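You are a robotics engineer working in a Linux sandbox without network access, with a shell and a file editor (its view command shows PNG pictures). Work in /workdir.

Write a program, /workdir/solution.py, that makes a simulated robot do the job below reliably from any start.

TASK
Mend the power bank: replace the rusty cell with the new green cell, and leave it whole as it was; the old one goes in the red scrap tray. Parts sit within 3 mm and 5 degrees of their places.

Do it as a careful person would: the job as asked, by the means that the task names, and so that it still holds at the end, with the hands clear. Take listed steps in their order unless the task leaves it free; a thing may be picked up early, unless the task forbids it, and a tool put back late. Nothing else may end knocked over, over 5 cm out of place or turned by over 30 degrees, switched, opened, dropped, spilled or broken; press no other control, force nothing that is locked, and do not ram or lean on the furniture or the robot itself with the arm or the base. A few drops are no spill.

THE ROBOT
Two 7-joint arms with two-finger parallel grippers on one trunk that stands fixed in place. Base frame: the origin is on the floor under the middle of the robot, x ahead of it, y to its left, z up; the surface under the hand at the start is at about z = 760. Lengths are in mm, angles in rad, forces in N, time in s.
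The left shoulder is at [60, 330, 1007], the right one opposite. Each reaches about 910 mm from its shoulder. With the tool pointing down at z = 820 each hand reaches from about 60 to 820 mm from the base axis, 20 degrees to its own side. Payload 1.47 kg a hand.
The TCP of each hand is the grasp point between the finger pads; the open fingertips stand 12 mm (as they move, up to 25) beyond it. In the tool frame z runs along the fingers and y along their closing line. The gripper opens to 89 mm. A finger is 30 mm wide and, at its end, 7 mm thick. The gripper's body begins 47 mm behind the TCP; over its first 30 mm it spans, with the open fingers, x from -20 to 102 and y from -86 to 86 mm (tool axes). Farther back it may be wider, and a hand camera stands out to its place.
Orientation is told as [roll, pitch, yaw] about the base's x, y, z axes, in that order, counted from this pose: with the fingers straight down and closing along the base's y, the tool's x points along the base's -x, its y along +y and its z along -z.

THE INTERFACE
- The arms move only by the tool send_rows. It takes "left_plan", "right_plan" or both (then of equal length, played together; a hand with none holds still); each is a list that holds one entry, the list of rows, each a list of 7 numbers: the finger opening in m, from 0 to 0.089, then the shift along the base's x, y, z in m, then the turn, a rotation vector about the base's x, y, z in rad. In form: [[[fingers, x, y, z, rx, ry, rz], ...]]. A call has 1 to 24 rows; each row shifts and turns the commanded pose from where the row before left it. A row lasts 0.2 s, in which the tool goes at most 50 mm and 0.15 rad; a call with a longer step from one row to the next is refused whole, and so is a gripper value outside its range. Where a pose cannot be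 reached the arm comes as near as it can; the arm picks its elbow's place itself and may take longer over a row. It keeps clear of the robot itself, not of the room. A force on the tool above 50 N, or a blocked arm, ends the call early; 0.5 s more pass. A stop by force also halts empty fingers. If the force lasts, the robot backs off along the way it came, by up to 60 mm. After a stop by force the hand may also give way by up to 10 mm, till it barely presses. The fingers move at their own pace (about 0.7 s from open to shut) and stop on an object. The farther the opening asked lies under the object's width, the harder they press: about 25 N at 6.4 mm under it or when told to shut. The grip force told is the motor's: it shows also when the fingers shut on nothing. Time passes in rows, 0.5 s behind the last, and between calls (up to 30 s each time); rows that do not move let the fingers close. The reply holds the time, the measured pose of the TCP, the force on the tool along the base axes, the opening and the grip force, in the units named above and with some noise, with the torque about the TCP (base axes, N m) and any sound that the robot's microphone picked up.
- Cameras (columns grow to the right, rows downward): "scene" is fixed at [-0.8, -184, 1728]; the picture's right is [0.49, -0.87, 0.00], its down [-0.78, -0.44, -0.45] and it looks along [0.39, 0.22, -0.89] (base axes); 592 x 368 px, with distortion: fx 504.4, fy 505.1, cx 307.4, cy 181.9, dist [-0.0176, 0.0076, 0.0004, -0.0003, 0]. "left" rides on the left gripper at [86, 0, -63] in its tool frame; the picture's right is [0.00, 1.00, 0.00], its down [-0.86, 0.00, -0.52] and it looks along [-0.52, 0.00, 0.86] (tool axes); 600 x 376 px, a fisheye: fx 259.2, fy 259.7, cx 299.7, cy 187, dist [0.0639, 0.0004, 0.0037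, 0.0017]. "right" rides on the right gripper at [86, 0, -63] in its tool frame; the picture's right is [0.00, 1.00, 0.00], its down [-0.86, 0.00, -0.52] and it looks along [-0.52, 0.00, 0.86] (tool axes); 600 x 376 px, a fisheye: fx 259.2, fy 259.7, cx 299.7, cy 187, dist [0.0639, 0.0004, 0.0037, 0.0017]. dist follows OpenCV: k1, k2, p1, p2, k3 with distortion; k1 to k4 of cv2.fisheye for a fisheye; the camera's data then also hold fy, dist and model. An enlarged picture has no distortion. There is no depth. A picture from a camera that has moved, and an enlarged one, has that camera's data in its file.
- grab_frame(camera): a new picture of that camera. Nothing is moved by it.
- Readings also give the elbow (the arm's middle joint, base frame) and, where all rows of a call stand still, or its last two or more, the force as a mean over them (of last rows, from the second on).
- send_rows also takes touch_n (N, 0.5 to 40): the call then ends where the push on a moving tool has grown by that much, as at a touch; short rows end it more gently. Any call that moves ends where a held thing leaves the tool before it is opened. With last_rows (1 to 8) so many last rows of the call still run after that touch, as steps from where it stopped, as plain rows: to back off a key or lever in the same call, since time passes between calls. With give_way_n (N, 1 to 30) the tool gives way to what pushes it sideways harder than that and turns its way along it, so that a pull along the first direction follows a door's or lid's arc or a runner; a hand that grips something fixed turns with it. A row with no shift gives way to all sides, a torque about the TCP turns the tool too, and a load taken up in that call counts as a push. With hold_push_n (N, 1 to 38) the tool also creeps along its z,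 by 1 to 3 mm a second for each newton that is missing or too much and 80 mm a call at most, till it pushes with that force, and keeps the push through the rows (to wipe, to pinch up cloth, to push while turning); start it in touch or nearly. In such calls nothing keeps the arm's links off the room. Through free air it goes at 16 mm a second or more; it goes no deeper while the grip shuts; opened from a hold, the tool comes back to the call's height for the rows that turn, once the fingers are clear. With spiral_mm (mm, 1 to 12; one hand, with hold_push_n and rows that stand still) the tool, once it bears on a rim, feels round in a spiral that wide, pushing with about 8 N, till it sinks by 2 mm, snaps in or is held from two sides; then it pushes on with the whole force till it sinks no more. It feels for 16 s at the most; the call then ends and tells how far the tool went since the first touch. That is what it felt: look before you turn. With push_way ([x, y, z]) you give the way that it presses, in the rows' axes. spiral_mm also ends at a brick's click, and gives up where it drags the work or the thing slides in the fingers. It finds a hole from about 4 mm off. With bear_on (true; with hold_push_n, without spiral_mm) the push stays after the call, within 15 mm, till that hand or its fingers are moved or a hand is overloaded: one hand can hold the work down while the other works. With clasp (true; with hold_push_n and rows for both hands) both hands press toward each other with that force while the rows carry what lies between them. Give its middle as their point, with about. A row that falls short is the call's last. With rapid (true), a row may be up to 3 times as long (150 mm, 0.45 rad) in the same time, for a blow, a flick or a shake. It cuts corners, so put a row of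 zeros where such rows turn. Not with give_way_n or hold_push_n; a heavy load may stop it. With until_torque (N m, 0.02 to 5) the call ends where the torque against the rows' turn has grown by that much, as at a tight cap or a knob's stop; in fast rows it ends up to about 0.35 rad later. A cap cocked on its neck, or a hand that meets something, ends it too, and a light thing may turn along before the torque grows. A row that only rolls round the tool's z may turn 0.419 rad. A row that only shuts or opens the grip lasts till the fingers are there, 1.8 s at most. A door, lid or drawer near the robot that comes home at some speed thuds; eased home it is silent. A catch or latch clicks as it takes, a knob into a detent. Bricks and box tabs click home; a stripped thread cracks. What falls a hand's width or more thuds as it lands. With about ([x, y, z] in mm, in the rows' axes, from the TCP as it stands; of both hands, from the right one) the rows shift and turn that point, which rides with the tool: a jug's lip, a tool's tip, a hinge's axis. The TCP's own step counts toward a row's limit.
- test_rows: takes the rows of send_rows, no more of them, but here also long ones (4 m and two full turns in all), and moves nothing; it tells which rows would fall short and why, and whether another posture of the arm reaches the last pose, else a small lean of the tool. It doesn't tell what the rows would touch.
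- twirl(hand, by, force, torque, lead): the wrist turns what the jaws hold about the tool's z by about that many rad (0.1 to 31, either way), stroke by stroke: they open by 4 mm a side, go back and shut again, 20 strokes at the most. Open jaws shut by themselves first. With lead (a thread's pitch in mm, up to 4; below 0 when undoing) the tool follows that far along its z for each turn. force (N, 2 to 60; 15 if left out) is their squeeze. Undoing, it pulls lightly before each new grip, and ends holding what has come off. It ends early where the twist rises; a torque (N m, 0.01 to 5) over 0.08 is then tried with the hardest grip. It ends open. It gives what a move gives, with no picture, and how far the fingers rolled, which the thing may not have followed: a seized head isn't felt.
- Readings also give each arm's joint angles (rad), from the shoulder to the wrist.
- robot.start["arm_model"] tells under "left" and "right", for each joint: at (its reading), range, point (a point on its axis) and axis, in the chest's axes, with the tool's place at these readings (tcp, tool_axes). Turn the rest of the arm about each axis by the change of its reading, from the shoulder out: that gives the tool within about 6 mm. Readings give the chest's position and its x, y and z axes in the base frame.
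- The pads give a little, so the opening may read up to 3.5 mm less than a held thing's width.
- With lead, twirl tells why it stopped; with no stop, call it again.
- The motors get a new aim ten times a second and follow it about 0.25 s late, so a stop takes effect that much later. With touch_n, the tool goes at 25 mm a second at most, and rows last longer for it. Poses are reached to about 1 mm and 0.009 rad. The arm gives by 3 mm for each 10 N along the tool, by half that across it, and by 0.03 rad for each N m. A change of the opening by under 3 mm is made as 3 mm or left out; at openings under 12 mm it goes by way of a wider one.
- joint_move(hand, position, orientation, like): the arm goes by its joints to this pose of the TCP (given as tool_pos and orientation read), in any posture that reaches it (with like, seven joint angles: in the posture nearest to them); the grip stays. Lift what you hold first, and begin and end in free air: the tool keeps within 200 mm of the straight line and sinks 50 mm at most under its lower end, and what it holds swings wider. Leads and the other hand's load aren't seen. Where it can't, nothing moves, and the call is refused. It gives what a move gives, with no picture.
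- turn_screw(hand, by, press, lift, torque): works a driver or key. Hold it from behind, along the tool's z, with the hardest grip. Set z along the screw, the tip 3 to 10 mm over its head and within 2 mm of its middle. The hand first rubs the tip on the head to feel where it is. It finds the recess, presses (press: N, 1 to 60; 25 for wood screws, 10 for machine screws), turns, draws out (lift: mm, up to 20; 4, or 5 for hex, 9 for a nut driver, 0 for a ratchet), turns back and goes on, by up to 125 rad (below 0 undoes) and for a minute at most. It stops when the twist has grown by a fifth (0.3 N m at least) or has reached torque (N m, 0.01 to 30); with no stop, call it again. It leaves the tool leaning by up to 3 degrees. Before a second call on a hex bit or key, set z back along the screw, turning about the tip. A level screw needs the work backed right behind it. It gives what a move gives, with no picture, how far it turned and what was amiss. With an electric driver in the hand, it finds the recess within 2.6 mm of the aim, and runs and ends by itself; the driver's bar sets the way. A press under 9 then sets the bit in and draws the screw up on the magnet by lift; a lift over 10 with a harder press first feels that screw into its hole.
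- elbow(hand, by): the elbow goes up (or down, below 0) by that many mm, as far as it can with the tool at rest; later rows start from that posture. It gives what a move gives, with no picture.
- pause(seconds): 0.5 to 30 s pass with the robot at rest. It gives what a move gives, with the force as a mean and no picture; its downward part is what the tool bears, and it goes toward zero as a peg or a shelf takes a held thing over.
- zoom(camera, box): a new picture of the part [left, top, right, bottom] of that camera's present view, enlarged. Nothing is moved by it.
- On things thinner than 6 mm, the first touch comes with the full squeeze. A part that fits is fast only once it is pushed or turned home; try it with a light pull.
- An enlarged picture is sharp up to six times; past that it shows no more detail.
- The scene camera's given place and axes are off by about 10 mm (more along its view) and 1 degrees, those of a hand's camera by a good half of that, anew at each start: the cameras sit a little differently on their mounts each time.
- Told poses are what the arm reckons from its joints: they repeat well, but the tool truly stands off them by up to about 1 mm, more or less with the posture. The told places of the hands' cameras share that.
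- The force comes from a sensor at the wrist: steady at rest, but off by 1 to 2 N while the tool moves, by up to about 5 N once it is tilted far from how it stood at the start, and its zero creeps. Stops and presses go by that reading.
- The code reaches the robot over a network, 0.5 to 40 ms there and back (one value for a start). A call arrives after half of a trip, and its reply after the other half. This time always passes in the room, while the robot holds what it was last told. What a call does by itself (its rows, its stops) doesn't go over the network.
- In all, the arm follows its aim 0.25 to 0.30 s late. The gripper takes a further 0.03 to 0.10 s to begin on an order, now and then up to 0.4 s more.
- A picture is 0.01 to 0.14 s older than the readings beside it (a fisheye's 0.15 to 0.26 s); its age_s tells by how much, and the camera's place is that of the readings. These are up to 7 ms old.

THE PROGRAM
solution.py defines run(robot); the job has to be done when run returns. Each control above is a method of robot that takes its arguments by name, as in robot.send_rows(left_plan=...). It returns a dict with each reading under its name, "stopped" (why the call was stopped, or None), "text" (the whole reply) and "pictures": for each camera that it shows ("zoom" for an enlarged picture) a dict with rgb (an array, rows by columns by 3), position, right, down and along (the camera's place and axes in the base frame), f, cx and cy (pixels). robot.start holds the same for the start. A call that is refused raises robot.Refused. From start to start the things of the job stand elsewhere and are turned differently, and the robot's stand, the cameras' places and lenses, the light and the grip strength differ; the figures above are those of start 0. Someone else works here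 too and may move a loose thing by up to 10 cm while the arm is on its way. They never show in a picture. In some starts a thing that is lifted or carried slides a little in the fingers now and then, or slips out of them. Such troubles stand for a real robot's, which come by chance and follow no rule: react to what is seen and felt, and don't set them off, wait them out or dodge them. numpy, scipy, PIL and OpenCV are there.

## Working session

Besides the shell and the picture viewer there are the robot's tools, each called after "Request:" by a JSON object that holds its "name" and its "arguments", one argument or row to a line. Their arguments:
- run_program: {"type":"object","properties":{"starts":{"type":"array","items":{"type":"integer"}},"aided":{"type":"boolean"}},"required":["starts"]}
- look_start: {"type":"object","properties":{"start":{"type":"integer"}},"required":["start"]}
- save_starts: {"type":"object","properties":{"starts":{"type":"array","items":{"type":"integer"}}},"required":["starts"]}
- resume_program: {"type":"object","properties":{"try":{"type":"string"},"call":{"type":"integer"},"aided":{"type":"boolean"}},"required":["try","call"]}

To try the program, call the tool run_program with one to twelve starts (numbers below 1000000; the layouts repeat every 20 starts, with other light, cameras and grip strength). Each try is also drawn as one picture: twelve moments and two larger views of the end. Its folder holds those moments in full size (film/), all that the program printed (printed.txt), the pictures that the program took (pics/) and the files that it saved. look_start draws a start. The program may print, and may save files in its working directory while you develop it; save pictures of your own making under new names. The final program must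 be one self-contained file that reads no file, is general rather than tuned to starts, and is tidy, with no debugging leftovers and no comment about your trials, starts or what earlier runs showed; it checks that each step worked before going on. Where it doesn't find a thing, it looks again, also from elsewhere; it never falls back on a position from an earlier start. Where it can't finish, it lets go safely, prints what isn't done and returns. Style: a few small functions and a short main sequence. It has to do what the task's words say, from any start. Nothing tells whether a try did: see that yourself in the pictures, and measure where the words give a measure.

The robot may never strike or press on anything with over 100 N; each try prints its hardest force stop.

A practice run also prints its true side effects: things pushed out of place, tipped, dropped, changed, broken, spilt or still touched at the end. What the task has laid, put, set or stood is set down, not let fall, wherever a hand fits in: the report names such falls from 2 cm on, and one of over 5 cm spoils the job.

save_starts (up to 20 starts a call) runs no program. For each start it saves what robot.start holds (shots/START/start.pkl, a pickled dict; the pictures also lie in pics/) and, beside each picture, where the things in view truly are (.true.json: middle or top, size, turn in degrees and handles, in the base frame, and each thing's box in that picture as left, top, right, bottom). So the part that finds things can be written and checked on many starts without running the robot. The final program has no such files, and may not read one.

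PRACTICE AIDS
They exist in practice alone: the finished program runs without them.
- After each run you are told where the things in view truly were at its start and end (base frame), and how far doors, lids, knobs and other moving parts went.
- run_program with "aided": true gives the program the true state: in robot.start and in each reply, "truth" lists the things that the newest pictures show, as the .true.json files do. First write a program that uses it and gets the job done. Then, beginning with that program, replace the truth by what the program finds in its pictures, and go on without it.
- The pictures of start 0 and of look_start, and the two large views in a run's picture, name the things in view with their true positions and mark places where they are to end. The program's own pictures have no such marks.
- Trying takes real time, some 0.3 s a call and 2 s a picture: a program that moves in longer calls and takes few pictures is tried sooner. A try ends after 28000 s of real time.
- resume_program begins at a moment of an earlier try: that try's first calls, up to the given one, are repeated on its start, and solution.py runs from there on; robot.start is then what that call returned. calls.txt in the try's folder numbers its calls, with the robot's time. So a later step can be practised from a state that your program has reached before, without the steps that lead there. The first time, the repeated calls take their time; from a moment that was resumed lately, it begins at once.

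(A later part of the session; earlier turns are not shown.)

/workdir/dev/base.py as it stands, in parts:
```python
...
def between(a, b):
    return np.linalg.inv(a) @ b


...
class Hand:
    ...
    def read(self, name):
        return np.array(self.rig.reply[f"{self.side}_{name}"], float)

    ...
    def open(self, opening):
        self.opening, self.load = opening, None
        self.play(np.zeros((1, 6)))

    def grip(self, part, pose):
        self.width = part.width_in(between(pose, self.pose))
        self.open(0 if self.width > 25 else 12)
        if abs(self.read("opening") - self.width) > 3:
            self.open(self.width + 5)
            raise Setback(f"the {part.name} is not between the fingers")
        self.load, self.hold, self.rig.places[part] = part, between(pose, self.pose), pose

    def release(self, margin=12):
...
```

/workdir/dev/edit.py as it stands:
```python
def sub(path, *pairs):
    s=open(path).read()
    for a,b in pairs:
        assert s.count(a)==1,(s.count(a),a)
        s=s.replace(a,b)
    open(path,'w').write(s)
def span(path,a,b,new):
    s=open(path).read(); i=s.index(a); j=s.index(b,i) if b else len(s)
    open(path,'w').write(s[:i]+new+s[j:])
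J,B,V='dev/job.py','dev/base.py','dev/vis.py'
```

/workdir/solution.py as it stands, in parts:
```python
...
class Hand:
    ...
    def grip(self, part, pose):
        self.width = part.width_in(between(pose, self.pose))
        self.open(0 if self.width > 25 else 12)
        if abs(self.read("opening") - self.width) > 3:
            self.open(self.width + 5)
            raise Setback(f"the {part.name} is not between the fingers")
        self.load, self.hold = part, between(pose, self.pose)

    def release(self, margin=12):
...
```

```bash
cd /workdir && python3 - <<'E'
exec(open('dev/edit.py').read())
sub(B,("        self.load, self.hold = part, between(pose, self.pose)\n","        self.load, self.hold, self.rig.places[part] = part, between(pose, self.pose), pose\n"))
E
sed -n '/snap_on \[middle clip\] ->/,$p' runs/023_start19/log.txt | grep -v -E "travel|contents" | cut -c1-210 | head -24; echo; grep -E "lower|grip \[" runs/023_start19/log.txt | cut -c1-130 | head -24
```

```text
#262 snap_on [middle clip] -> None 
#266 truth case [480 -156 773] -91/0; green [465 -141 772] -91/135; green [495 -141 772] -91/9; clip [480 -162 785] -91/0; lid [475 -317 770] -89/0; rusty [462 212 773] -82/26
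#266 measure [case (476.8 -155.9 761.0 y-90.6 p-0.0)] 4 -> (479.5 -155.6 761.6 y-91.4 p-0.0) 0.95 0.95
#270 truth case [480 -156 773] -91/0; green [465 -141 772] -91/135; clip [547 -212 763] -97/0; lid [475 -317 770] -89/0; rusty [462 212 773] -82/26
#270 measure [end clip (569.3 -276.8 760.0 y89.8 p-0.0)] 3 -> None 0.00 0.00 0.00 0.00
#272 truth case [480 -156 773] -91/0; green [465 -141 772] -91/135; green [495 -141 772] -91/9; clip [547 -212 763] -97/0; clip [480 -162 785] -91/0; lid [475 -317 770] -89/0
#272 measure [end clip (547.0 -211.5 760.0 y82.4 p-0.0)] 3 -> (547.0 -211.6 760.0 y82.4 p-0.0) 1.00 1.00 0.63 0.63
#272 measure [end clip (888.9 -62.2 760.0 y153.4 p-0.0)] 3 -> None 0.62 0.62 0.54 0.64
#272 measure [end clip (673.0 -324.8 760.0 y164.6 p-0.0)] 3 -> None 0.00 0.00 0.00 0.00
#272 measure [end clip (491.1 -127.6 760.0 y33.7 p-0.0)] 3 -> None 0.36 0.39 0.00 0.29
#272 measure [end clip (480.3 -119.6 783.1 y-91.4 p-0.0)] 4 -> None 0.38 0.46 0.00 0.29
#272 measure [end clip (478.6 -191.6 783.1 y88.6 p-0.0)] 4 -> None 0.00 0.00 0.00 0.00
#272 measure [end clip (550.6 -235.5 781.6 y82.9 p-0.0)] 4 -> (547.2 -212.3 760.7 y82.9 p-0.0) 0.89 1.00 0.63 0.63
#272 find [end clip] -> (547.0 -211.6 760.0 y82.4 p-0.0) 
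#277 truth case [480 -156 773] -91/0; green [465 -141 772] -91/135; green [495 -141 772] -91/9; clip [547 -212 763] -97/0; clip [480 -162 785] -91/0; lid [475 -317 770] -89/0
#277 measure [end clip (547.0 -211.6 760.0 y82.4 p-0.0)] 3 -> (546.9 -211.0 760.0 y82.8 p-0.0) 1.00 1.00 0.99 0.51
#285 feel [(546.9 -211.0 783.5 y82.8 p-0.0) 3] -> 1.1 r(547.0 -210.7 784.6 y82.9 p-0.3) F[ 0.3 -0.1  1.8] op62.0/0.5
#287 grip [end clip (546.9 -211.0 760.0 y82.8 p-0.0)] RAISED the end clip is not between the fingers
#287 seize [end clip (546.9 -211.0 760.0 y82.8 p-0.0) (546.9 -211.0 783.5 y82.8 p-0.0)] RAISED the end clip is not between the fingers
#287 take [end clip (480.3 -119.6 781.5 y88.6 p-0.0)] RAISED the end clip is not between the fingers
#287 bring [end clip (480.3 -119.6 781.5 y88.6 p-0.0)] RAISED the end clip is not between the fingers
#287 snap_on [end clip] RAISED the end clip is not between the fingers
#287 fit_clips [] RAISED the end clip is not between the fingers
#288 recover [] -> None 

#48 grip [power bank (580.4 -98.6 760.0 y105.1 p-0.0)] -> None r(580.1 -98.7 794.7 y104.8 p0.2) F[-0.1  0.1  0.2] op58.0/28.2
#57 grip [case (475.7 -157.1 803.6 y89.9 p-25.7)] -> None l(475.6 -138.8 803.7 y90.2 p64.1) F[0.9 0.5 0.9] op58.0/27.9
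#63 lower [(474.5 -317.0 760.0 y90.0 p-0.0)] -> 1.3 
#74 grip [end clip (474.9 -133.3 839.2 y90.0 p-25.8)] -> None r(475.1 -142.8 858.4 y89.8 p-25.7) F[ 0.2  0.1 -0.4] op48.7/27.8
#79 lower [(569.5 -277.0 760.0 y90.0 p-0.0)] -> 0.9 
#92 grip [middle clip (475.0 -171.3 821.1 y89.9 p-25.8)] -> None r(474.7 -180.3 841.1 y89.9 p-26.0) F[ 0.  -0.3  0.1] op48.7/27.4
#97 lower [(569.5 -357.0 760.0 y90.0 p-0.0)] -> 0.6 
#111 grip [case (475.6 -157.2 803.2 y89.9 p-25.8)] -> None r(475.0 -194.6 811.0 y89.7 p-25.6) F[ 0.1  0.  -0.1] op58.0/27.6
#118 lower [(474.5 -157.0 760.0 y90.0 p-0.0)] -> 0.4 
#136 grip [rusty cell (460.2 -141.0 762.6 y-90.2 p-0.0)] -> None r(459.9 -141.3 796.2 y-90.2 p0.2) F[-0.1  0.   0. ] op17.7/16.4
#150 lower [(463.8 214.1 758.7 y-82.6 p6.4) 764.0] -> -2.5 
#185 grip [new cell (451.8 139.6 760.0 y-14.4 p-0.0)] -> None r(451.6 139.4 783.3 y-104.0 p0.1) F[ 0.   0.  -0.3] op64.5/28.0
#192 lower [(569.5 -177.0 760.0 y-90.0 p-0.0)] -> 0.0 
#210 grip [new cell (570.5 -176.4 760.0 y-90.6 p-0.0)] -> None r(570.9 -176.6 788.7 y89.8 p-0.1) F[-0.2  0.1 -0.1] op18.0/19.0
#246 grip [middle clip (569.4 -356.7 760.0 y90.0 p-0.0)] -> None r(568.8 -357.0 784.1 y90.2 p-0.1) F[-0.3  0.1 -0.4] op48.7/27.2
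#287 grip [end clip (546.9 -211.0 760.0 y82.8 p-0.0)] RAISED the end clip is not between the fingers
```

```bash
cd /workdir && wc -l dev/base.py dev/vis.py dev/job.py dev/m1.py dev/log.py && cat dev/base.py && cat dev/m1.py
```

```text
  187 dev/base.py
  145 dev/vis.py
  542 dev/job.py
   16 dev/m1.py
   79 dev/log.py
  969 total
"""Mends the power bank. The right hand looks and works; the left hand is a vice while the snap fits are pulled off.

Lengths are in mm. A pose is a 4 x 4 matrix. A part's frame lies in the middle of its underside; a hand's frame lies at
its TCP, with z up the fingers and x away from the camera. A hold is the hand's pose in the frame of a part.
"""
from collections import namedtuple
from dataclasses import dataclass

import cv2
import numpy as np
from scipy.ndimage import gaussian_filter1d
from scipy.optimize import least_squares
from scipy.spatial import ConvexHull
from scipy.spatial.transform import Rotation

TABLE = 760.0
TURN = 2 * np.pi
FLIP = np.diag([-1.0, -1.0, 1.0, 1.0])


class Setback(Exception):
    """Something went wrong that another attempt may put right."""


# Geometry

def frame(x=0.0, y=0.0, z=0.0, yaw=0.0, pitch=0.0, roll=0.0):
    f = np.eye(4)
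    f[:3, :3] = Rotation.from_euler("xyz", [roll, pitch, yaw]).as_matrix()
    f[:3, 3] = x, y, z
    return f


def carry(f, points):
    return np.asarray(points, float) @ f[:3, :3].T + f[:3, 3]


def between(a, b):
    return np.linalg.inv(a) @ b


def heading(f):
    return np.arctan2(-f[0, 1], f[1, 1])


def wrap(angle):
    return (angle + np.pi) % TURN - np.pi


def near(a, b, distance, angle=np.inf):
    step = between(a, b)
    return np.linalg.norm(step[:3, 3]) < distance and Rotation.from_matrix(step[:3, :3]).magnitude() < angle


def level(pose):
    return frame(*pose[:2, 3], TABLE, heading(pose))


def aligned(pose, other):
    """The pose or its half turn, whichever is headed more like the other."""
    return pose if between(other, pose)[0, 0] > 0 else pose @ FLIP


def slab(length, width, radius, *heights):
    arcs = [(np.sign(np.cos(a + 1e-6 * s)) * (length / 2 - radius) + radius * np.cos(a),
             np.sign(np.sin(a + 1e-6 * s)) * (width / 2 - radius) + radius * np.sin(a))
            for a in np.arange(24) * TURN / 24 for s in (-1, 1)]
    return np.array([(x, y, z) for x, y in arcs for z in heights])


def rod(length, radius):
    return np.array([(s * (length / 2 - cut), r * np.cos(a), radius + r * np.sin(a)) for s in (-1, 1)
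                     for cut, r in ((0, radius - 1), (1, radius)) for a in np.arange(32) * TURN / 32])


# The robot

class Hand:
    def __init__(self, rig, side):
        self.rig, self.side, self.sign = rig, side, 1 if side == "left" else -1
        self.opening, self.load, self.hold, self.width = 88.0, None, None, 0

    def read(self, name):
        return np.array(self.rig.reply[f"{self.side}_{name}"], float)

    @property
    def pose(self):
        return frame(*self.read("tool_pos"), *self.read("orientation")[::-1])

    def from_shoulder(self, pose):
        x, y = pose[:2, 3] - [60, 330 * self.sign]
        return np.hypot(x, y), np.arctan2(y, x)

    def twist(self, pose):
        """The wrist's turn at a pose; its stop lies at 0 and at a full turn."""
        return (heading(pose) - self.from_shoulder(pose)[1]) % TURN

    def turn_to(self, goal):
        """The turn to the goal's heading that keeps off the wrist's stop."""
        now = np.pi + self.sign * self.read("joint angles")[6]
        rough = self.twist(goal) - now + self.from_shoulder(goal)[1] - self.from_shoulder(self.pose)[1]
        return rough + wrap(heading(goal) - heading(self.pose) - rough)

    def play(self, steps, **options):
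        rows = [[self.opening / 1000, *map(float, step)] for step in steps]
        for first in range(0, len(rows), 24):
            plan = {f"{self.side}_plan": [rows[first:first + 24]]}
            stopped = self.rig.call("send_rows", **plan, **options)["stopped"]
            if stopped:
                return stopped
        return None

    def move(self, goal, step=30.0, turn=None, **options):
        start = self.pose
        turn = wrap(heading(goal) - heading(start)) if turn is None else turn
        lean = [Rotation.from_matrix((frame(yaw=-heading(f)) @ f)[:3, :3]) for f in (start, goal)]
        tilt = (lean[1] * lean[0].inv()).as_rotvec()
        shift = goal[:3, 3] - start[:3, 3]
        n = int(max(np.linalg.norm(shift) / step, (abs(turn) + np.linalg.norm(tilt)) / 0.14)) + 1
        way = [Rotation.from_rotvec([0, 0, heading(start) + turn * t]) * Rotation.from_rotvec(tilt * t) * lean[0]
               for t in np.linspace(0, 1, n + 1)]
        return self.play([[*shift / n / 1000, *(b * a.inv()).as_rotvec()] for a, b in zip(way, way[1:])], **options)

    def swing(self, goal):
        stopped = self.move(goal, 20 if self.load else 35, self.turn_to(goal))
        if stopped and not near(self.pose, goal, 8, 0.1):
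            raise Setback(stopped)

    def rise(self, height, step=15.0):
        self.move(self.pose @ frame(z=height), step)

    def feel(self, goal, force=2.5):
        """Creeps down to the goal, trying twice where it is stopped. Returns how far short of the goal it got."""
        for attempt in range(5):
            before = self.pose
            if not self.move(goal, 4, touch_n=force) or (attempt and near(before, self.pose, 1)):
                break
        return between(goal, self.pose)[2, 3]

    def press(self, goal, force):
        self.move(goal, 1, touch_n=force)
        return between(goal, self.pose)[2, 3]

    def rest(self):
        self.play(np.zeros((2, 6)))

    def settle(self, goal):
        for _ in range(4):
            self.move(goal, 15)
            if near(self.pose, goal, 0.45, 0.008):
                return

    def open(self, opening):
        self.opening, self.load = opening, None
        self.play(np.zeros((1, 6)))

    def grip(self, part, pose):
        self.width = part.width_in(between(pose, self.pose))
        self.open(0 if self.width > 25 else 12)
        if abs(self.read("opening") - self.width) > 3:
            self.open(self.width + 5)
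            raise Setback(f"the {part.name} is not between the fingers")
        self.load, self.hold, self.rig.places[part] = part, between(pose, self.pose), pose

    def release(self, margin=12):
        self.open(self.width + margin)
        self.rise(36)


class Rig:
    """The robot with its newest readings, the sounds that it has picked up, and where each part was last known to be."""

    def __init__(self, robot):
        self.robot, self.reply, self.heard, self.places = robot, robot.start, "", {}
        self.right, self.left = Hand(self, "right"), Hand(self, "left")

    def call(self, control, **arguments):
        self.reply = {**self.reply, **getattr(self.robot, control)(**arguments)}
        self.heard += "".join(line for line in self.reply["text"].splitlines() if line.startswith("heard"))
        for hand in (self.right, self.left):
            if hand.load:
                self.places[hand.load] = hand.pose @ np.linalg.inv(hand.hold)
                if hand.read("opening") < hand.width - 4.5:
                    part, hand.load = hand.load, None
                    self.places[part] = level(self.places[part])
                    raise Setback(f"the {part.name} slipped out of the fingers")
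        return self.reply


def run(robot):
    job = Job(robot)
    for step in (job.survey, job.dismantle, job.scrap_old_cell, job.fit_new_cell, job.fit_clips, job.fit_lid, job.put_back):
        for attempt in range(6):
            try:
                if attempt:
                    job.recover()
                step()
                break
            except Setback as setback:
                print(f"{step.__name__}: {setback}")
        else:
            return
    print("done")
```

```bash
cd /workdir && cat dev/vis.py && cat dev/log.py && cat dev/edit.py && cat dev/mk.sh
```

```text
# Pictures

Shot = namedtuple("Shot", "picture camera")


def pale(rgb):
    return (np.maximum(1.3 * rgb.min(-1) - 0.3 * rgb.max(-1), 0) / 200) ** 2


def blue(rgb):
    return 2 * (rgb[..., 2] - rgb[..., :2].max(-1)) / (rgb.max(-1) + 40)


def green(rgb):
    return 2 * (rgb[..., 1] - rgb[..., ::2].max(-1)) / (rgb.max(-1) + 40)


def red(rgb):
    return 1.5 * (rgb[..., 0] - rgb[..., 1:].max(-1)) / (rgb.max(-1) + 40)


def rusty(rgb):
    return np.minimum(red(rgb), 3 * (rgb[..., 1] - rgb[..., 2]) / (rgb.max(-1) + 40))


def crimson(rgb):
    return red(rgb) - np.maximum(rusty(rgb), 0)


def green_or_crimson(rgb):
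    return np.maximum(green(rgb), crimson(rgb)).clip(0)


def pixels(picture, rays):
    """Pixel coordinates of directions given in the camera's axes."""
    x, y, z = np.moveaxis(rays, -1, 0)
    if picture.get("model") == "fisheye":
        radius = np.hypot(x, y) + 1e-9
        angle = np.arctan2(radius, z)
        scale = angle * np.polyval([*picture["dist"][::-1], 1], angle ** 2) / radius
    else:
        scale = 1 / np.maximum(z, 1e-6)
    return np.stack([picture["f"] * x * scale + picture["cx"],
                     picture.get("fy", picture["f"]) * y * scale + picture["cy"]], -1).astype(np.float32)


def plan_view(shot, plane, xs, ys):
    """The picture redrawn on a grid in a plane, and the grid."""
    grid = np.dstack(np.meshgrid(xs, ys, [0.0], indexing="ij"))
    at = pixels(shot.picture, carry(between(shot.camera, plane), grid))
    return cv2.remap(shot.picture["rgb"].astype(np.float32), at, None, cv2.INTER_LINEAR), grid[..., :2].astype(np.float32)


def blobs(mask, grid):
    count, labels, stats, _ = cv2.connectedComponentsWithStats(mask.astype(np.uint8))
    return [grid[labels == k] for k in sorted(range(1, count), key=lambda k: -stats[k, 4]) if stats[k, 4] > 60]


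def guesses(shot, part, plane, xs, ys):
    """Rough poses of the patches that have the colour and size of a part lying on the plane."""
    outline = part.outlines[0]
    size = np.ptp(outline, axis=0)
    sides = np.sort(size[:2])
    rgb, grid = plan_view(shot, plane @ frame(z=outline[:, 2].mean()), xs, ys)
    strength = cv2.GaussianBlur(part.tint(rgb), (0, 0), 0.8)
    found = []
    for level in (0.25, 0.45, 0.7, 1.1, 0.12):
        for blob in blobs(strength > level, grid):
            (x, y), (a, b), angle = cv2.minAreaRect(blob)
            extra = np.sort([a, b]) - sides
            guess = plane @ frame(x, y, 0, np.radians(angle + 90 * ((a > b) != (size[0] > size[1]))))
            if np.all((extra > -0.3 * sides) & (extra < 12 + size[2])) and not any(near(guess, g, 2) for g in found):
                found.append(guess)
    return found


def tangents(shot, points, colour, reach):
    """Planes through the camera that graze a convex thing, sought within reach of where its outline should be."""
    local = carry(np.linalg.inv(shot.camera), points)
    depth = local[:, 2].mean()
    flat = local[:, :2] / np.maximum(local[:, 2:], 1) * depth
    hull = flat[ConvexHull(flat, qhull_options="QJ").vertices]
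    sides = np.roll(hull, -1, 0) - hull
    lengths = np.linalg.norm(sides, axis=1)
    walk = (np.arange(160) + 0.5) / 160 * lengths.sum()
    side = np.searchsorted(np.cumsum(lengths), walk)
    along = sides[side] / lengths[side, None]
    spots = hull[side] + along * (walk - np.cumsum(lengths)[side] + lengths[side])[:, None]
    out = along[:, ::-1] * [1, -1]
    offsets = np.linspace(-reach, reach, 121)
    blur = max(0.8 * depth / shot.picture["f"], 0.15)
    rgb, profile = shot.picture["rgb"].astype(np.float32), 0
    for slide in (-1.5 * blur, 0, 1.5 * blur):
        grid = (spots + slide * along)[:, None] + offsets[:, None] * out[:, None]
        at = pixels(shot.picture, np.dstack([grid, np.full(grid.shape[:2], depth)]))
        profile = profile + cv2.remap(rgb, at, None, cv2.INTER_LINEAR, borderMode=cv2.BORDER_REPLICATE) / 3
    sigma = blur / (reach / 60)
    fall = -gaussian_filter1d(colour(profile), sigma, order=1, mode="nearest") * sigma
    best = fall.argmax(1)
    found = (fall.max(1) > 0.025) & (best > 0) & (best < 120)
    planes = np.c_[out, -((spots * out).sum(1) + offsets[best]) / depth][found]
    return planes / np.linalg.norm(planes, axis=1, keepdims=True)


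def gaps(planes, camera, pose, outline):
    return (carry(between(camera, pose), outline) @ planes.T).max(0)


def fit(shot, outline, colour, pose, free, reaches):
    """The share of an outline that can be laid on edges in the picture, and the pose that does it."""
    def moved(values):
        change = np.zeros(6)
        change[list(free)] = values
        return pose @ frame(*change[:3], *change[3:] / 50)

    for reach in reaches:
        planes = tangents(shot, carry(pose, outline), colour, reach)
        if len(planes) < 30:
            return 0.0, pose
        best = least_squares(lambda v: np.r_[gaps(planes, shot.camera, moved(v), outline), 0.02 * v],
                             np.zeros(len(free)), loss="cauchy", f_scale=reach / 6)
        pose = moved(best.x)
    pixel = np.linalg.norm(pose[:3, 3] - shot.camera[:3, 3]) / shot.picture["f"]
    return np.sum(np.abs(best.fun[:len(planes)]) < 0.4 + pixel) / 160, pose


def by_terminals(shot, case):
    """The case's pose, headed to the end that has the red terminals."""
    def redness(way):
        return crimson(plan_view(shot, way @ frame(z=19), [13, 21], [-14.5, 14.5])[0]).mean()
    return max(case, case @ FLIP, key=redness)


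def by_collar(shot, cell):
    """A cell's pose, headed to its red end and placed by the line where the green ends."""
    xs, found = np.arange(8, 42, 0.2), []
    for way in (cell, cell @ FLIP):
        rgb = np.hstack([plan_view(shot, way @ frame(z=9.1 + 9.1 * np.cos(a)), xs, [9.1 * np.sin(a)])[0]
                         for a in np.linspace(-0.7, 0.7, 7)])
        sleeve, collar = [np.convolve(hue(rgb).clip(0, 0.4).mean(1), np.ones(20), "valid") for hue in (green, crimson)]
        match = sleeve[:-20] + collar[20:] + np.minimum(sleeve[:-20], collar[20:])
        found.append((match.max(), way @ frame((xs[match.argmax() + 20] - 23.3) * (match.max() > 12))))
    return max(found, key=lambda result: result[0])[1]


import pickle, traceback
np.set_printoptions(precision=1, suppress=True, linewidth=200)
SHOTS, JOB = [], []
_init = Job.__init__
def init(self, robot): _init(self, robot); JOB.append(self)
Job.__init__ = init
def brief(v):
    if isinstance(v, np.ndarray) and v.shape == (4, 4):
        return f"({v[0,3]:.1f} {v[1,3]:.1f} {v[2,3]:.1f} y{np.degrees(heading(v)):.1f} p{np.degrees(np.arcsin(np.clip(-v[2,0],-1,1))):.1f})"
    if isinstance(v, Part): return v.name
    if isinstance(v, Shot): return ""
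    if isinstance(v, (float, np.floating)): return f"{v:.1f}"
    if isinstance(v, (list, tuple)): return "[" + " ".join(brief(x) for x in v) + "]"
    return "" if callable(v) or isinstance(v, np.ndarray) else str(v)[:90]
LOG = open("log.txt", "w")
CALLS = [0]
def say(*a): print(f"#{CALLS[0]}", *a, file=LOG, flush=True)
def traced(cls, name, after=lambda s: ""):
    f = getattr(cls, name)
    def g(self, *a, **k):
        try:
            r = f(self, *a, **k)
        except Exception as e:
            say(name, brief(a), "RAISED", str(e)[:150]); raise
        say(name, brief(a), "->", brief(r), after(self))
        return r
    g.__name__ = name
    setattr(cls, name, g)
def state(h): return f"{h.side[0]}{brief(h.pose)} F{h.read('force')} op{h.read('opening')}/{h.read('grip_force')}"
class Spy:
    def __init__(s, robot): s.r = robot; s.start = robot.start; s.Refused = robot.Refused
    def __getattr__(s, n):
        def f(**k):
            r = getattr(s.r, n)(**k); CALLS[0] += 1
            if r.get("truth") and r.get("pictures"):
                say("truth", "; ".join(f"{t['name'].replace('power bank ','').replace(' cell','').replace('cell ','')} {t['centre']} {t['yaw']:.0f}/{t.get('tilt')}".replace(".0", "").replace(",", "") for t in r["truth"]
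                    if "centre" in t and any(w in t["name"] for w in ("bank", "green", "rusty", "clip"))))
            if r.get("truth") and JOB and JOB[0].right.load and r.get("pictures"):
                h = JOB[0].right; key = {"power bank": "lid", "new cell": "green", "case": "case"}.get(h.load.name, h.load.name.replace("middle ", "").replace("end ", ""))
                ts = [t for t in r["truth"] if key in t["name"] and "centre" in t]
                if ts:
                    t = min(ts, key=lambda t: np.linalg.norm(t["centre"] - h.pose[:3, 3]))
                    say("inhand", h.load.name, carry(np.linalg.inv(h.pose), t["centre"]), "yaw", round((t["yaw"] - np.degrees(heading(h.pose)) + 90) % 180 - 90), "tilt", t.get("tilt"), "hold", brief(h.hold))
            extra = [l for l in r["text"].split("\n") if l and not l.startswith(("left_", "right_", "chest", "time", "left joints allow", "right joints allow", "picture")) and "as much as was asked" not in l]
            if extra and n not in ("zoom", "grab_frame"): say("reply", r["time"], str(extra)[:200], r["right_tool_pos"])
            return r
        return f
for n in ("find", "take", "lower", "look_in_tray", "recover", "clamp", "draw_off", "snap_on", "bring",
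          "dismantle", "scrap_old_cell", "fit_new_cell", "fit_clips", "put_back"): traced(Job, n)
traced(Job, "check_hold", lambda s: brief(s.right.hold))
traced(Job, "seize", lambda s: brief(s.right.hold) + f" clear {s.clearance(s.right.pose):.0f}")
traced(Job, "calibrate", lambda s: brief(s.places[BANK]))
traced(Job, "press_on_top", lambda s: s.heard)
traced(Job, "survey", lambda s: brief([s.leaflet.foot, s.leaflet.edge, s.bench]))
traced(Job, "travel", lambda s: f"clear {s.clearance(s.right.pose):.0f} j7 {s.right.read('joint angles')[6]} elbow {s.right.read('elbow')[2]}")
for n in ("feel", "press", "grip"): traced(Hand, n, state)
_measure, _fit, SCORES = measure, fit, []
def fit(*a):
    r = _fit(*a); SCORES.append(r[0]); return r
def measure(shot, part, pose, free=FLAT):
    SCORES.clear(); r = _measure(shot, part, pose, free)
    say("measure", brief((part, pose)), len(free), "->", brief(r), " ".join(f"{s:.2f}" for s in SCORES)); return r
_contents = contents
def contents(shot, case, seat):
    rgb = plan_view(shot, case @ seat @ frame(z=17), np.arange(-24, 17, 2), [-4, -2, 0, 2, 4])[0]
    r = _contents(shot, case, seat); say("contents", brief(r), f"{np.median(green(rgb)):.2f} {np.median(red(rgb)):.2f}"); return r
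_view = Job.view
def view(self, points=None):
    r = _view(self, points); SHOTS.append((CALLS[0], {k: v for k, v in r[0].items() if k != "rgb"}, r[1], self.right.pose)); return r
Job.view = view
_run = run
def run(robot):
    try:
        _run(Spy(robot))
    except Exception:
        say(traceback.format_exc()); print(traceback.format_exc()[-200:])
    pickle.dump(SHOTS, open("shots.pkl", "wb"))
def sub(path, *pairs):
    s=open(path).read()
    for a,b in pairs:
        assert s.count(a)==1,(s.count(a),a)
        s=s.replace(a,b)
    open(path,'w').write(s)
def span(path,a,b,new):
    s=open(path).read(); i=s.index(a); j=s.index(b,i) if b else len(s)
    open(path,'w').write(s[:i]+new+s[j:])
J,B,V='dev/job.py','dev/base.py','dev/vis.py'
#!/bin/bash
cat "$@" > /workdir/solution.py
```

```bash
cd /workdir && sed -n 1,290p dev/job.py
```

```text
# The things

@dataclass(eq=False)
class Part:
    name: str
    outlines: list
    colour: object              # what sets its edge off from the surroundings
    tint: object                # what fills it
    least_score: float
    tips: float = 0             # height of the fingertips over its underside in a grip
    seat: object = None         # its pose in the case
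    ends: object = None         # what tells its ends apart

    def width_in(self, hold):
        """Its width between the fingers."""
        return np.ptp(self.outlines[0][:, np.argmax(np.abs(hold[:2, 1]))])

    def grasp(self, along=0, yaw=0):
        opening = self.width_in(frame(yaw=yaw))
        return frame(along, 0, self.tips + fingertips(opening), yaw)


BANK = Part("power bank", [slab(111.2, 57.2, 5.6, 31)], pale, pale, 0.7, 13.4)
CASE = Part("case", [slab(112, 58, 6, 0, 10)], blue, blue, 0.4, 2, ends=by_terminals)
LID = Part("lid", [slab(111.2, 57.2, 5.6, 21)], pale, pale, 0.7, 3.4, frame(z=10))
CLIPS = [Part(name, [slab(12, 49, 2, 6), slab(12, 49, 2, 0, 6)], pale, pale, 0.7, 0.8, frame(post, 0, 21.5))
         for name, post in (("middle clip", 6), ("end clip", -36))]
NEW_CELL = Part("new cell", [rod(64.5, 9.1)], green_or_crimson, green, 0.33, 4, ends=by_collar)
OLD_CELL = Part("rusty cell", [rod(64.5, 9.1)], red, red, 0.4, 4)
TRAY = Part("scrap tray", [slab(130, 85, 9, 2, 24)], red, red, 0.4)

CELL_SEATS = frame(-15, 14.5, 2.6), frame(-15, -14.5, 2.6)
ALONG, FLAT, RAISED, PITCHED = (0,), (0, 1, 3), (0, 1, 2, 3), (0, 1, 2, 3, 4)

TABLETOP = frame(z=TABLE), np.arange(180, 900, 1.5), np.arange(-850, 500, 1.5)
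LOOKOUTS = [frame(330, -140, 1100), frame(400, -400, 1100, -0.9), frame(300, 20, 1100), frame(400, -200, 1100, 1.57)]
LEFT_REST = frame(280, 480, 1100, np.pi / 2)
VICE = frame(16, 0, -7.5, pitch=np.pi / 2)
HAND_SHAPE = [(x, side * y, z) for side in (-1, 1) for x, y, z in [
    (-112, 18, 58), (-112, 18, 95), (-60, 18, 100), (58, 18, 82), (15, 45, -25), (-15, 45, -25), (15, 72, 45),
    (-15, 72, 45), *[(x, y, z) for x, y in ((-40, 16), (-20, 40), (20, 40), (40, 16)) for z in (100, 160, 220, 280)]]]
PARKING = (-160, 0), (-120, -95), (-200, -95), (-20, -95), (-290, 0), (-290, -95), (-120, -175), (-200, -175)
CARRY = 40.0
RIM = 10.0


def fingertips(opening):
    return np.interp(opening, [0, 18, 30, 45, 58, 70, 89], [24.5, 25.2, 24.9, 23.3, 21.4, 18.8, 12])


def corners(part, pose, margin=6):
    low, high = part.outlines[0].min(0) - margin, part.outlines[0].max(0) + margin
    return carry(pose, [(x, y, z) for x in (low[0], high[0]) for y in (low[1], high[1]) for z in (low[2], high[2])])


def over(case, pose):
    return bool(np.all(np.abs(between(case, pose)[:2, 3]) < [58, 31]))


def measure(shot, part, pose, free=FLAT):
    """The part's exact pose if the picture shows it within some millimetres of the given one, else None."""
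    score, pose = max((fit(shot, outline, part.colour, pose, free, reaches) for outline in part.outlines
                       for reaches in ((3, 2, 1.5), (10, 5, 2.5, 1.5))), key=lambda result: result[0])
    xs, ys, zs = part.outlines[0].T
    inside = plan_view(shot, pose @ frame(z=zs.mean()), *[np.linspace(-0.8, 0.8, 9) * v.max() for v in (xs, ys)])[0]
    if score < part.least_score or (part is not CASE and np.median(part.tint(inside)) < 0.12):
        return None
    return part.ends(shot, pose) if part.ends else pose


def spot(shot, part, plane, xs, ys, free=FLAT):
    poses = [measure(shot, part, guess, free) for guess in guesses(shot, part, plane, xs, ys)]
    return [pose for pose in poses if pose is not None]


def lying_on(shot, case, part):
    """Poses of such parts that sit in the case or lie on top of it."""
    span = np.arange(-100, 100, 1.0)
    poses = [] if part.seat is None else [measure(shot, part, way @ part.seat, RAISED) for way in (case, case @ FLIP)]
    poses += spot(shot, part, case @ frame(z=10 if part is LID else 20), span, span, RAISED)
    return [pose for pose in poses if pose is not None and over(case, pose)]


def contents(shot, case, seat):
    """The cell that lies in a seat, by its colour, or None."""
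    rgb = plan_view(shot, case @ seat @ frame(z=17), np.arange(-24, 17, 2), [-4, -2, 0, 2, 4])[0]
    return NEW_CELL if np.median(green(rgb)) > 0.15 else OLD_CELL if np.median(red(rgb)) > 0.12 else None


class Leaflet:
    """The leaning leaflet and the space behind it, which the hands keep out of."""

    def __init__(self, shot, tray):
        rgb, grid = plan_view(shot, *TABLETOP)
        white = (pale(rgb) > 0.22) & (grid[..., 0] > tray[0, 3])
        sheets = blobs(white, grid)
        if not sheets:
            raise Setback("the leaflet is not in sight")
        self.foot = np.median([sheets[0][sheets[0][:, 1] == y, 0].min() for y in np.unique(sheets[0][:, 1])])
        margin = (white & (np.abs(grid[..., 0] - self.foot) < 25)).astype(np.uint8)
        self.edge = blobs(cv2.morphologyEx(margin, cv2.MORPH_CLOSE, np.ones((1, 5))), grid)[0][:, 1].min()

    def distance(self, points):
        x, y, z = np.transpose(points)
        return np.max([self.edge - y, 0.89 * (self.foot + 0.5 * (z - TABLE) - x), z - TABLE - 270], 0).min()

    def hides(self, shot, pose):
        return self.distance(np.linspace(shot.camera[:3, 3], pose[:3, 3], 80)) < -15


# Looking and handling

class Worker(Rig):
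    def __init__(self, robot):
        super().__init__(robot)
        self.lens = lens = robot.start["pictures"]["right"]
        axes = self.right.pose[:3, :3].T @ np.c_[lens["right"], lens["down"], lens["along"]]
        self.mount = frame(-86, 0, 63, *Rotation.from_matrix(axes).as_euler("xyz")[::-1])
        self.leaflet, self.fast, self.origins = None, [], {}

    def view(self, points=None):
        """A picture from the right hand, enlarged round the points if there are any."""
        self.right.rest()
        camera = self.right.pose @ self.mount
        if points is None:
            return Shot(self.call("grab_frame", camera="right")["pictures"]["right"], camera)
        at = pixels(self.lens, carry(np.linalg.inv(camera), points))
        box = np.clip([*at.min(0) - 20, *at.max(0) + 20], [0, 0, 60, 60], [539, 315, 599, 375])
        return Shot(self.call("zoom", camera="right", box=[int(v) for v in box])["pictures"]["zoom"], camera)

    def sightings(self, shot, part):
        """Where the picture shows such a part lying loose, on the table or on top of the open case."""
        poses = [pose for pose in spot(shot, part, *TABLETOP) if not (self.leaflet and self.leaflet.hides(shot, pose))]
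        if CASE not in self.places or part in (BANK, CASE, TRAY):
            return poses
        case = self.places[CASE]
        filled = [case @ seat for seat in (*CELL_SEATS, *[fast.seat for fast in self.fast])]
        return [pose for pose in poses if not over(case, pose)] + [
            pose for pose in lying_on(shot, case, part) if not any(near(pose, seat, 7) for seat in filled)]

    def find(self, part):
        """Looks for a part: from where the hand is, from higher up, then from the lookouts."""
        higher = frame(z=max(0, 980 - self.right.pose[2, 3])) @ self.right.pose
        for lookout in (self.right.pose, higher, *LOOKOUTS):
            self.travel(lookout)
            poses = self.sightings(self.view(), part)
            if poses:
                last = self.places.get(part, poses[0])
                pose = min(poses, key=lambda pose: np.linalg.norm(pose[:3, 3] - last[:3, 3]))
                self.places[part] = pose if part.ends else aligned(pose, last)
                return self.places[part]
        raise Setback(f"the {part.name} is nowhere to be seen")

    def calibrate(self, bank):
        """Finds how the camera sits on the hand from views of the closed bank."""
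        views, pose, span = [], bank, np.arange(-110, 110, 1.0)
        for x, y, z, yaw in ((-90, -60, 230, 1.57), (70, -30, 230, 1.57), (0, -10, 130, 1.57), (-10, -30, 140, 3.14),
                             (0, -20, 130, 4.71)):
            goal = frame(bank[0, 3] + x, bank[1, 3] + y, TABLE + z, yaw)
            while self.clearance(goal) < 20:
                goal = frame(y=-10) @ goal
            self.travel(goal)
            shot = self.view(corners(BANK, pose, 20))
            seen = [measure(shot, BANK, pose, RAISED), *spot(shot, BANK, pose, span, span, RAISED)]
            pose = next((pose for pose in seen if pose is not None), None)
            if pose is None:
                raise Setback("the power bank is not where it was")
            views.append((tangents(shot, carry(pose, BANK.outlines[0]), pale, 2), shot.camera))

        def unpack(v):
            return frame(*v[:3], *v[3:6] / 100), bank @ frame(v[6], v[7], 0, v[8] / 50)

        def misfit(v):
            shift, pose = unpack(v)
            return np.concatenate([gaps(planes, camera @ shift, pose, BANK.outlines[0]) for planes, camera in views])

        values = np.zeros(9)
        for scale in (5, 1, 0.3):
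            values = least_squares(misfit, values, loss="cauchy", f_scale=scale).x
        if np.percentile(np.abs(misfit(values)), 85) > 1.5:
            raise Setback("the views of the power bank do not agree")
        shift, self.places[BANK] = unpack(values)
        self.mount = self.mount @ shift

    def clearance(self, *hands):
        return min(self.leaflet.distance(carry(hand, HAND_SHAPE)) for hand in hands) if self.leaflet else np.inf

    def travel(self, goal):
        """Rises, goes over to the goal, round the leaflet if need be, and sinks onto it."""
        start, load = self.right.pose, self.right.load
        if near(start, goal, 15, 0.1):
            stops = [goal]
        else:
            height = max(start[2, 3], goal[2, 3], TABLE + CARRY + (load.grasp()[2, 3] if load else 35))
            start, above = [frame(z=height - pose[2, 3]) @ pose for pose in (start, goal)]
            way = [frame(*start[:3, 3] * (1 - t) + above[:3, 3] * t, heading(start) + self.right.turn_to(goal) * t)
                   for t in np.linspace(0, 1, 30)]
            stops = [start, above, goal]
            if self.clearance(*way) < np.clip(self.clearance(way[0], way[-1]) - 1, 0, 20):
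                corner = self.leaflet.foot - 100, self.leaflet.edge - 160, height
                stops[1:1] = frame(*corner, heading(start)), frame(*corner, heading(goal))
        for stop in stops:
            if not near(self.right.pose, stop, 2, 0.02):
                self.right.swing(stop)

    def best_hold(self, hold, *poses):
        """The hold or its half turn, whichever suits the wrist and the leaflet better with the part at these poses."""
        def ease(candidate):
            hands = [pose @ candidate for pose in poses]
            strain = max(0, *[abs(self.right.twist(hand) - np.pi) - np.pi + 0.6 for hand in hands])
            clear = self.clearance(*hands, *[frame(z=40) @ hand for hand in hands])
            return min(clear, 25) - 100 * strain + np.sin(heading(hands[0])) - 0.02 * abs(self.right.turn_to(hands[0]))
        return max(hold, hold @ FLIP, key=ease)

    def follow(self, part, hover):
        """Hovers over a part, wherever it has got to, and measures it. Returns the picture."""
        for _ in range(6):
            pose = self.places[part]
            self.travel(hover(pose))
            shot = self.view(corners(part, pose))
            seen = measure(shot, part, pose, RAISED if part is CASE or pose[2, 3] > TABLE + 5 else FLAT)
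            if seen is None:
                self.find(part)
                continue
            self.places[part] = seen
            if near(hover(seen), self.right.pose, 8, 0.15):
                return shot
        raise Setback(f"the {part.name} could not be made out")

    def seize(self, part, pose, hand):
        """Grips a part with the hand at the given pose. Returns False if something is in the way of the fingers."""
        hold = between(pose, hand)
        width = part.width_in(hold)
        self.right.open(width + min(width / 2.5, 13))
        self.right.move(hand @ frame(z=32))
        self.right.settle(hand @ frame(z=28))
        if self.right.feel(hand, 3) > 3.5:
            self.right.move(hand @ frame(z=42))
            return False
        self.right.grip(part, pose)
        self.right.hold = frame(self.right.hold[0, 3], 0, self.right.hold[2, 3], heading(hold))
        self.origins.setdefault(part, pose)
        return True

    def take(self, part, *bound_for):
        """Grips a loose part by its middle. One that is hemmed in is taken some other way, to be set down in the open."""
        holds = [part.grasp(), part.grasp(18), part.grasp(-18)]
        if part in (NEW_CELL, OLD_CELL):
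            holds.insert(1, part.grasp(yaw=np.pi / 2))
        self.right.opening = 70
        for hold in holds:
            self.follow(part, lambda pose: pose @ self.best_hold(hold, pose, *bound_for) @ frame(z=42))
            pose = self.places[part]
            if self.seize(part, pose, pose @ self.best_hold(hold, pose, *bound_for)):
                break
        if not self.right.load or hold is not holds[0]:
            raise Setback(f"the {part.name} was hemmed in")

    def check_hold(self, free, slack):
        """Looks at the load and takes over the hold that the camera sees, unless it has slid by more than the slack."""
        part = self.right.load
        shot = self.view(corners(part, self.places[part]))
        seen = measure(shot, part, self.places[part], free)
        if seen is not None:
            self.right.hold = between(seen, self.right.pose)
        if seen is None or not near(seen, self.places[part], slack, slack / 25):
            raise Setback(f"the {part.name} has slid in the fingers")

    def lower(self, pose, floor=TABLE):
        """Lowers the load until it touches. Returns how far above the floor that was."""
        bottom = carry(pose, self.right.load.outlines[0] * [1, 0, 0])[:, 2].min()
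        self.travel(frame(z=floor + 12 - bottom) @ pose @ self.right.hold)
        return self.right.feel(frame(z=floor - 12 - bottom) @ pose @ self.right.hold) - 12

    def put(self, *places):
        """Sets the load down at the first of the places that is free."""
        part = self.right.load
        for place in places:
            if self.lower(place) < 5.5:
                break
        self.right.release()
        self.places[part] = level(self.places[part])


# The job

class Job(Worker):
    def __init__(self, robot):
```

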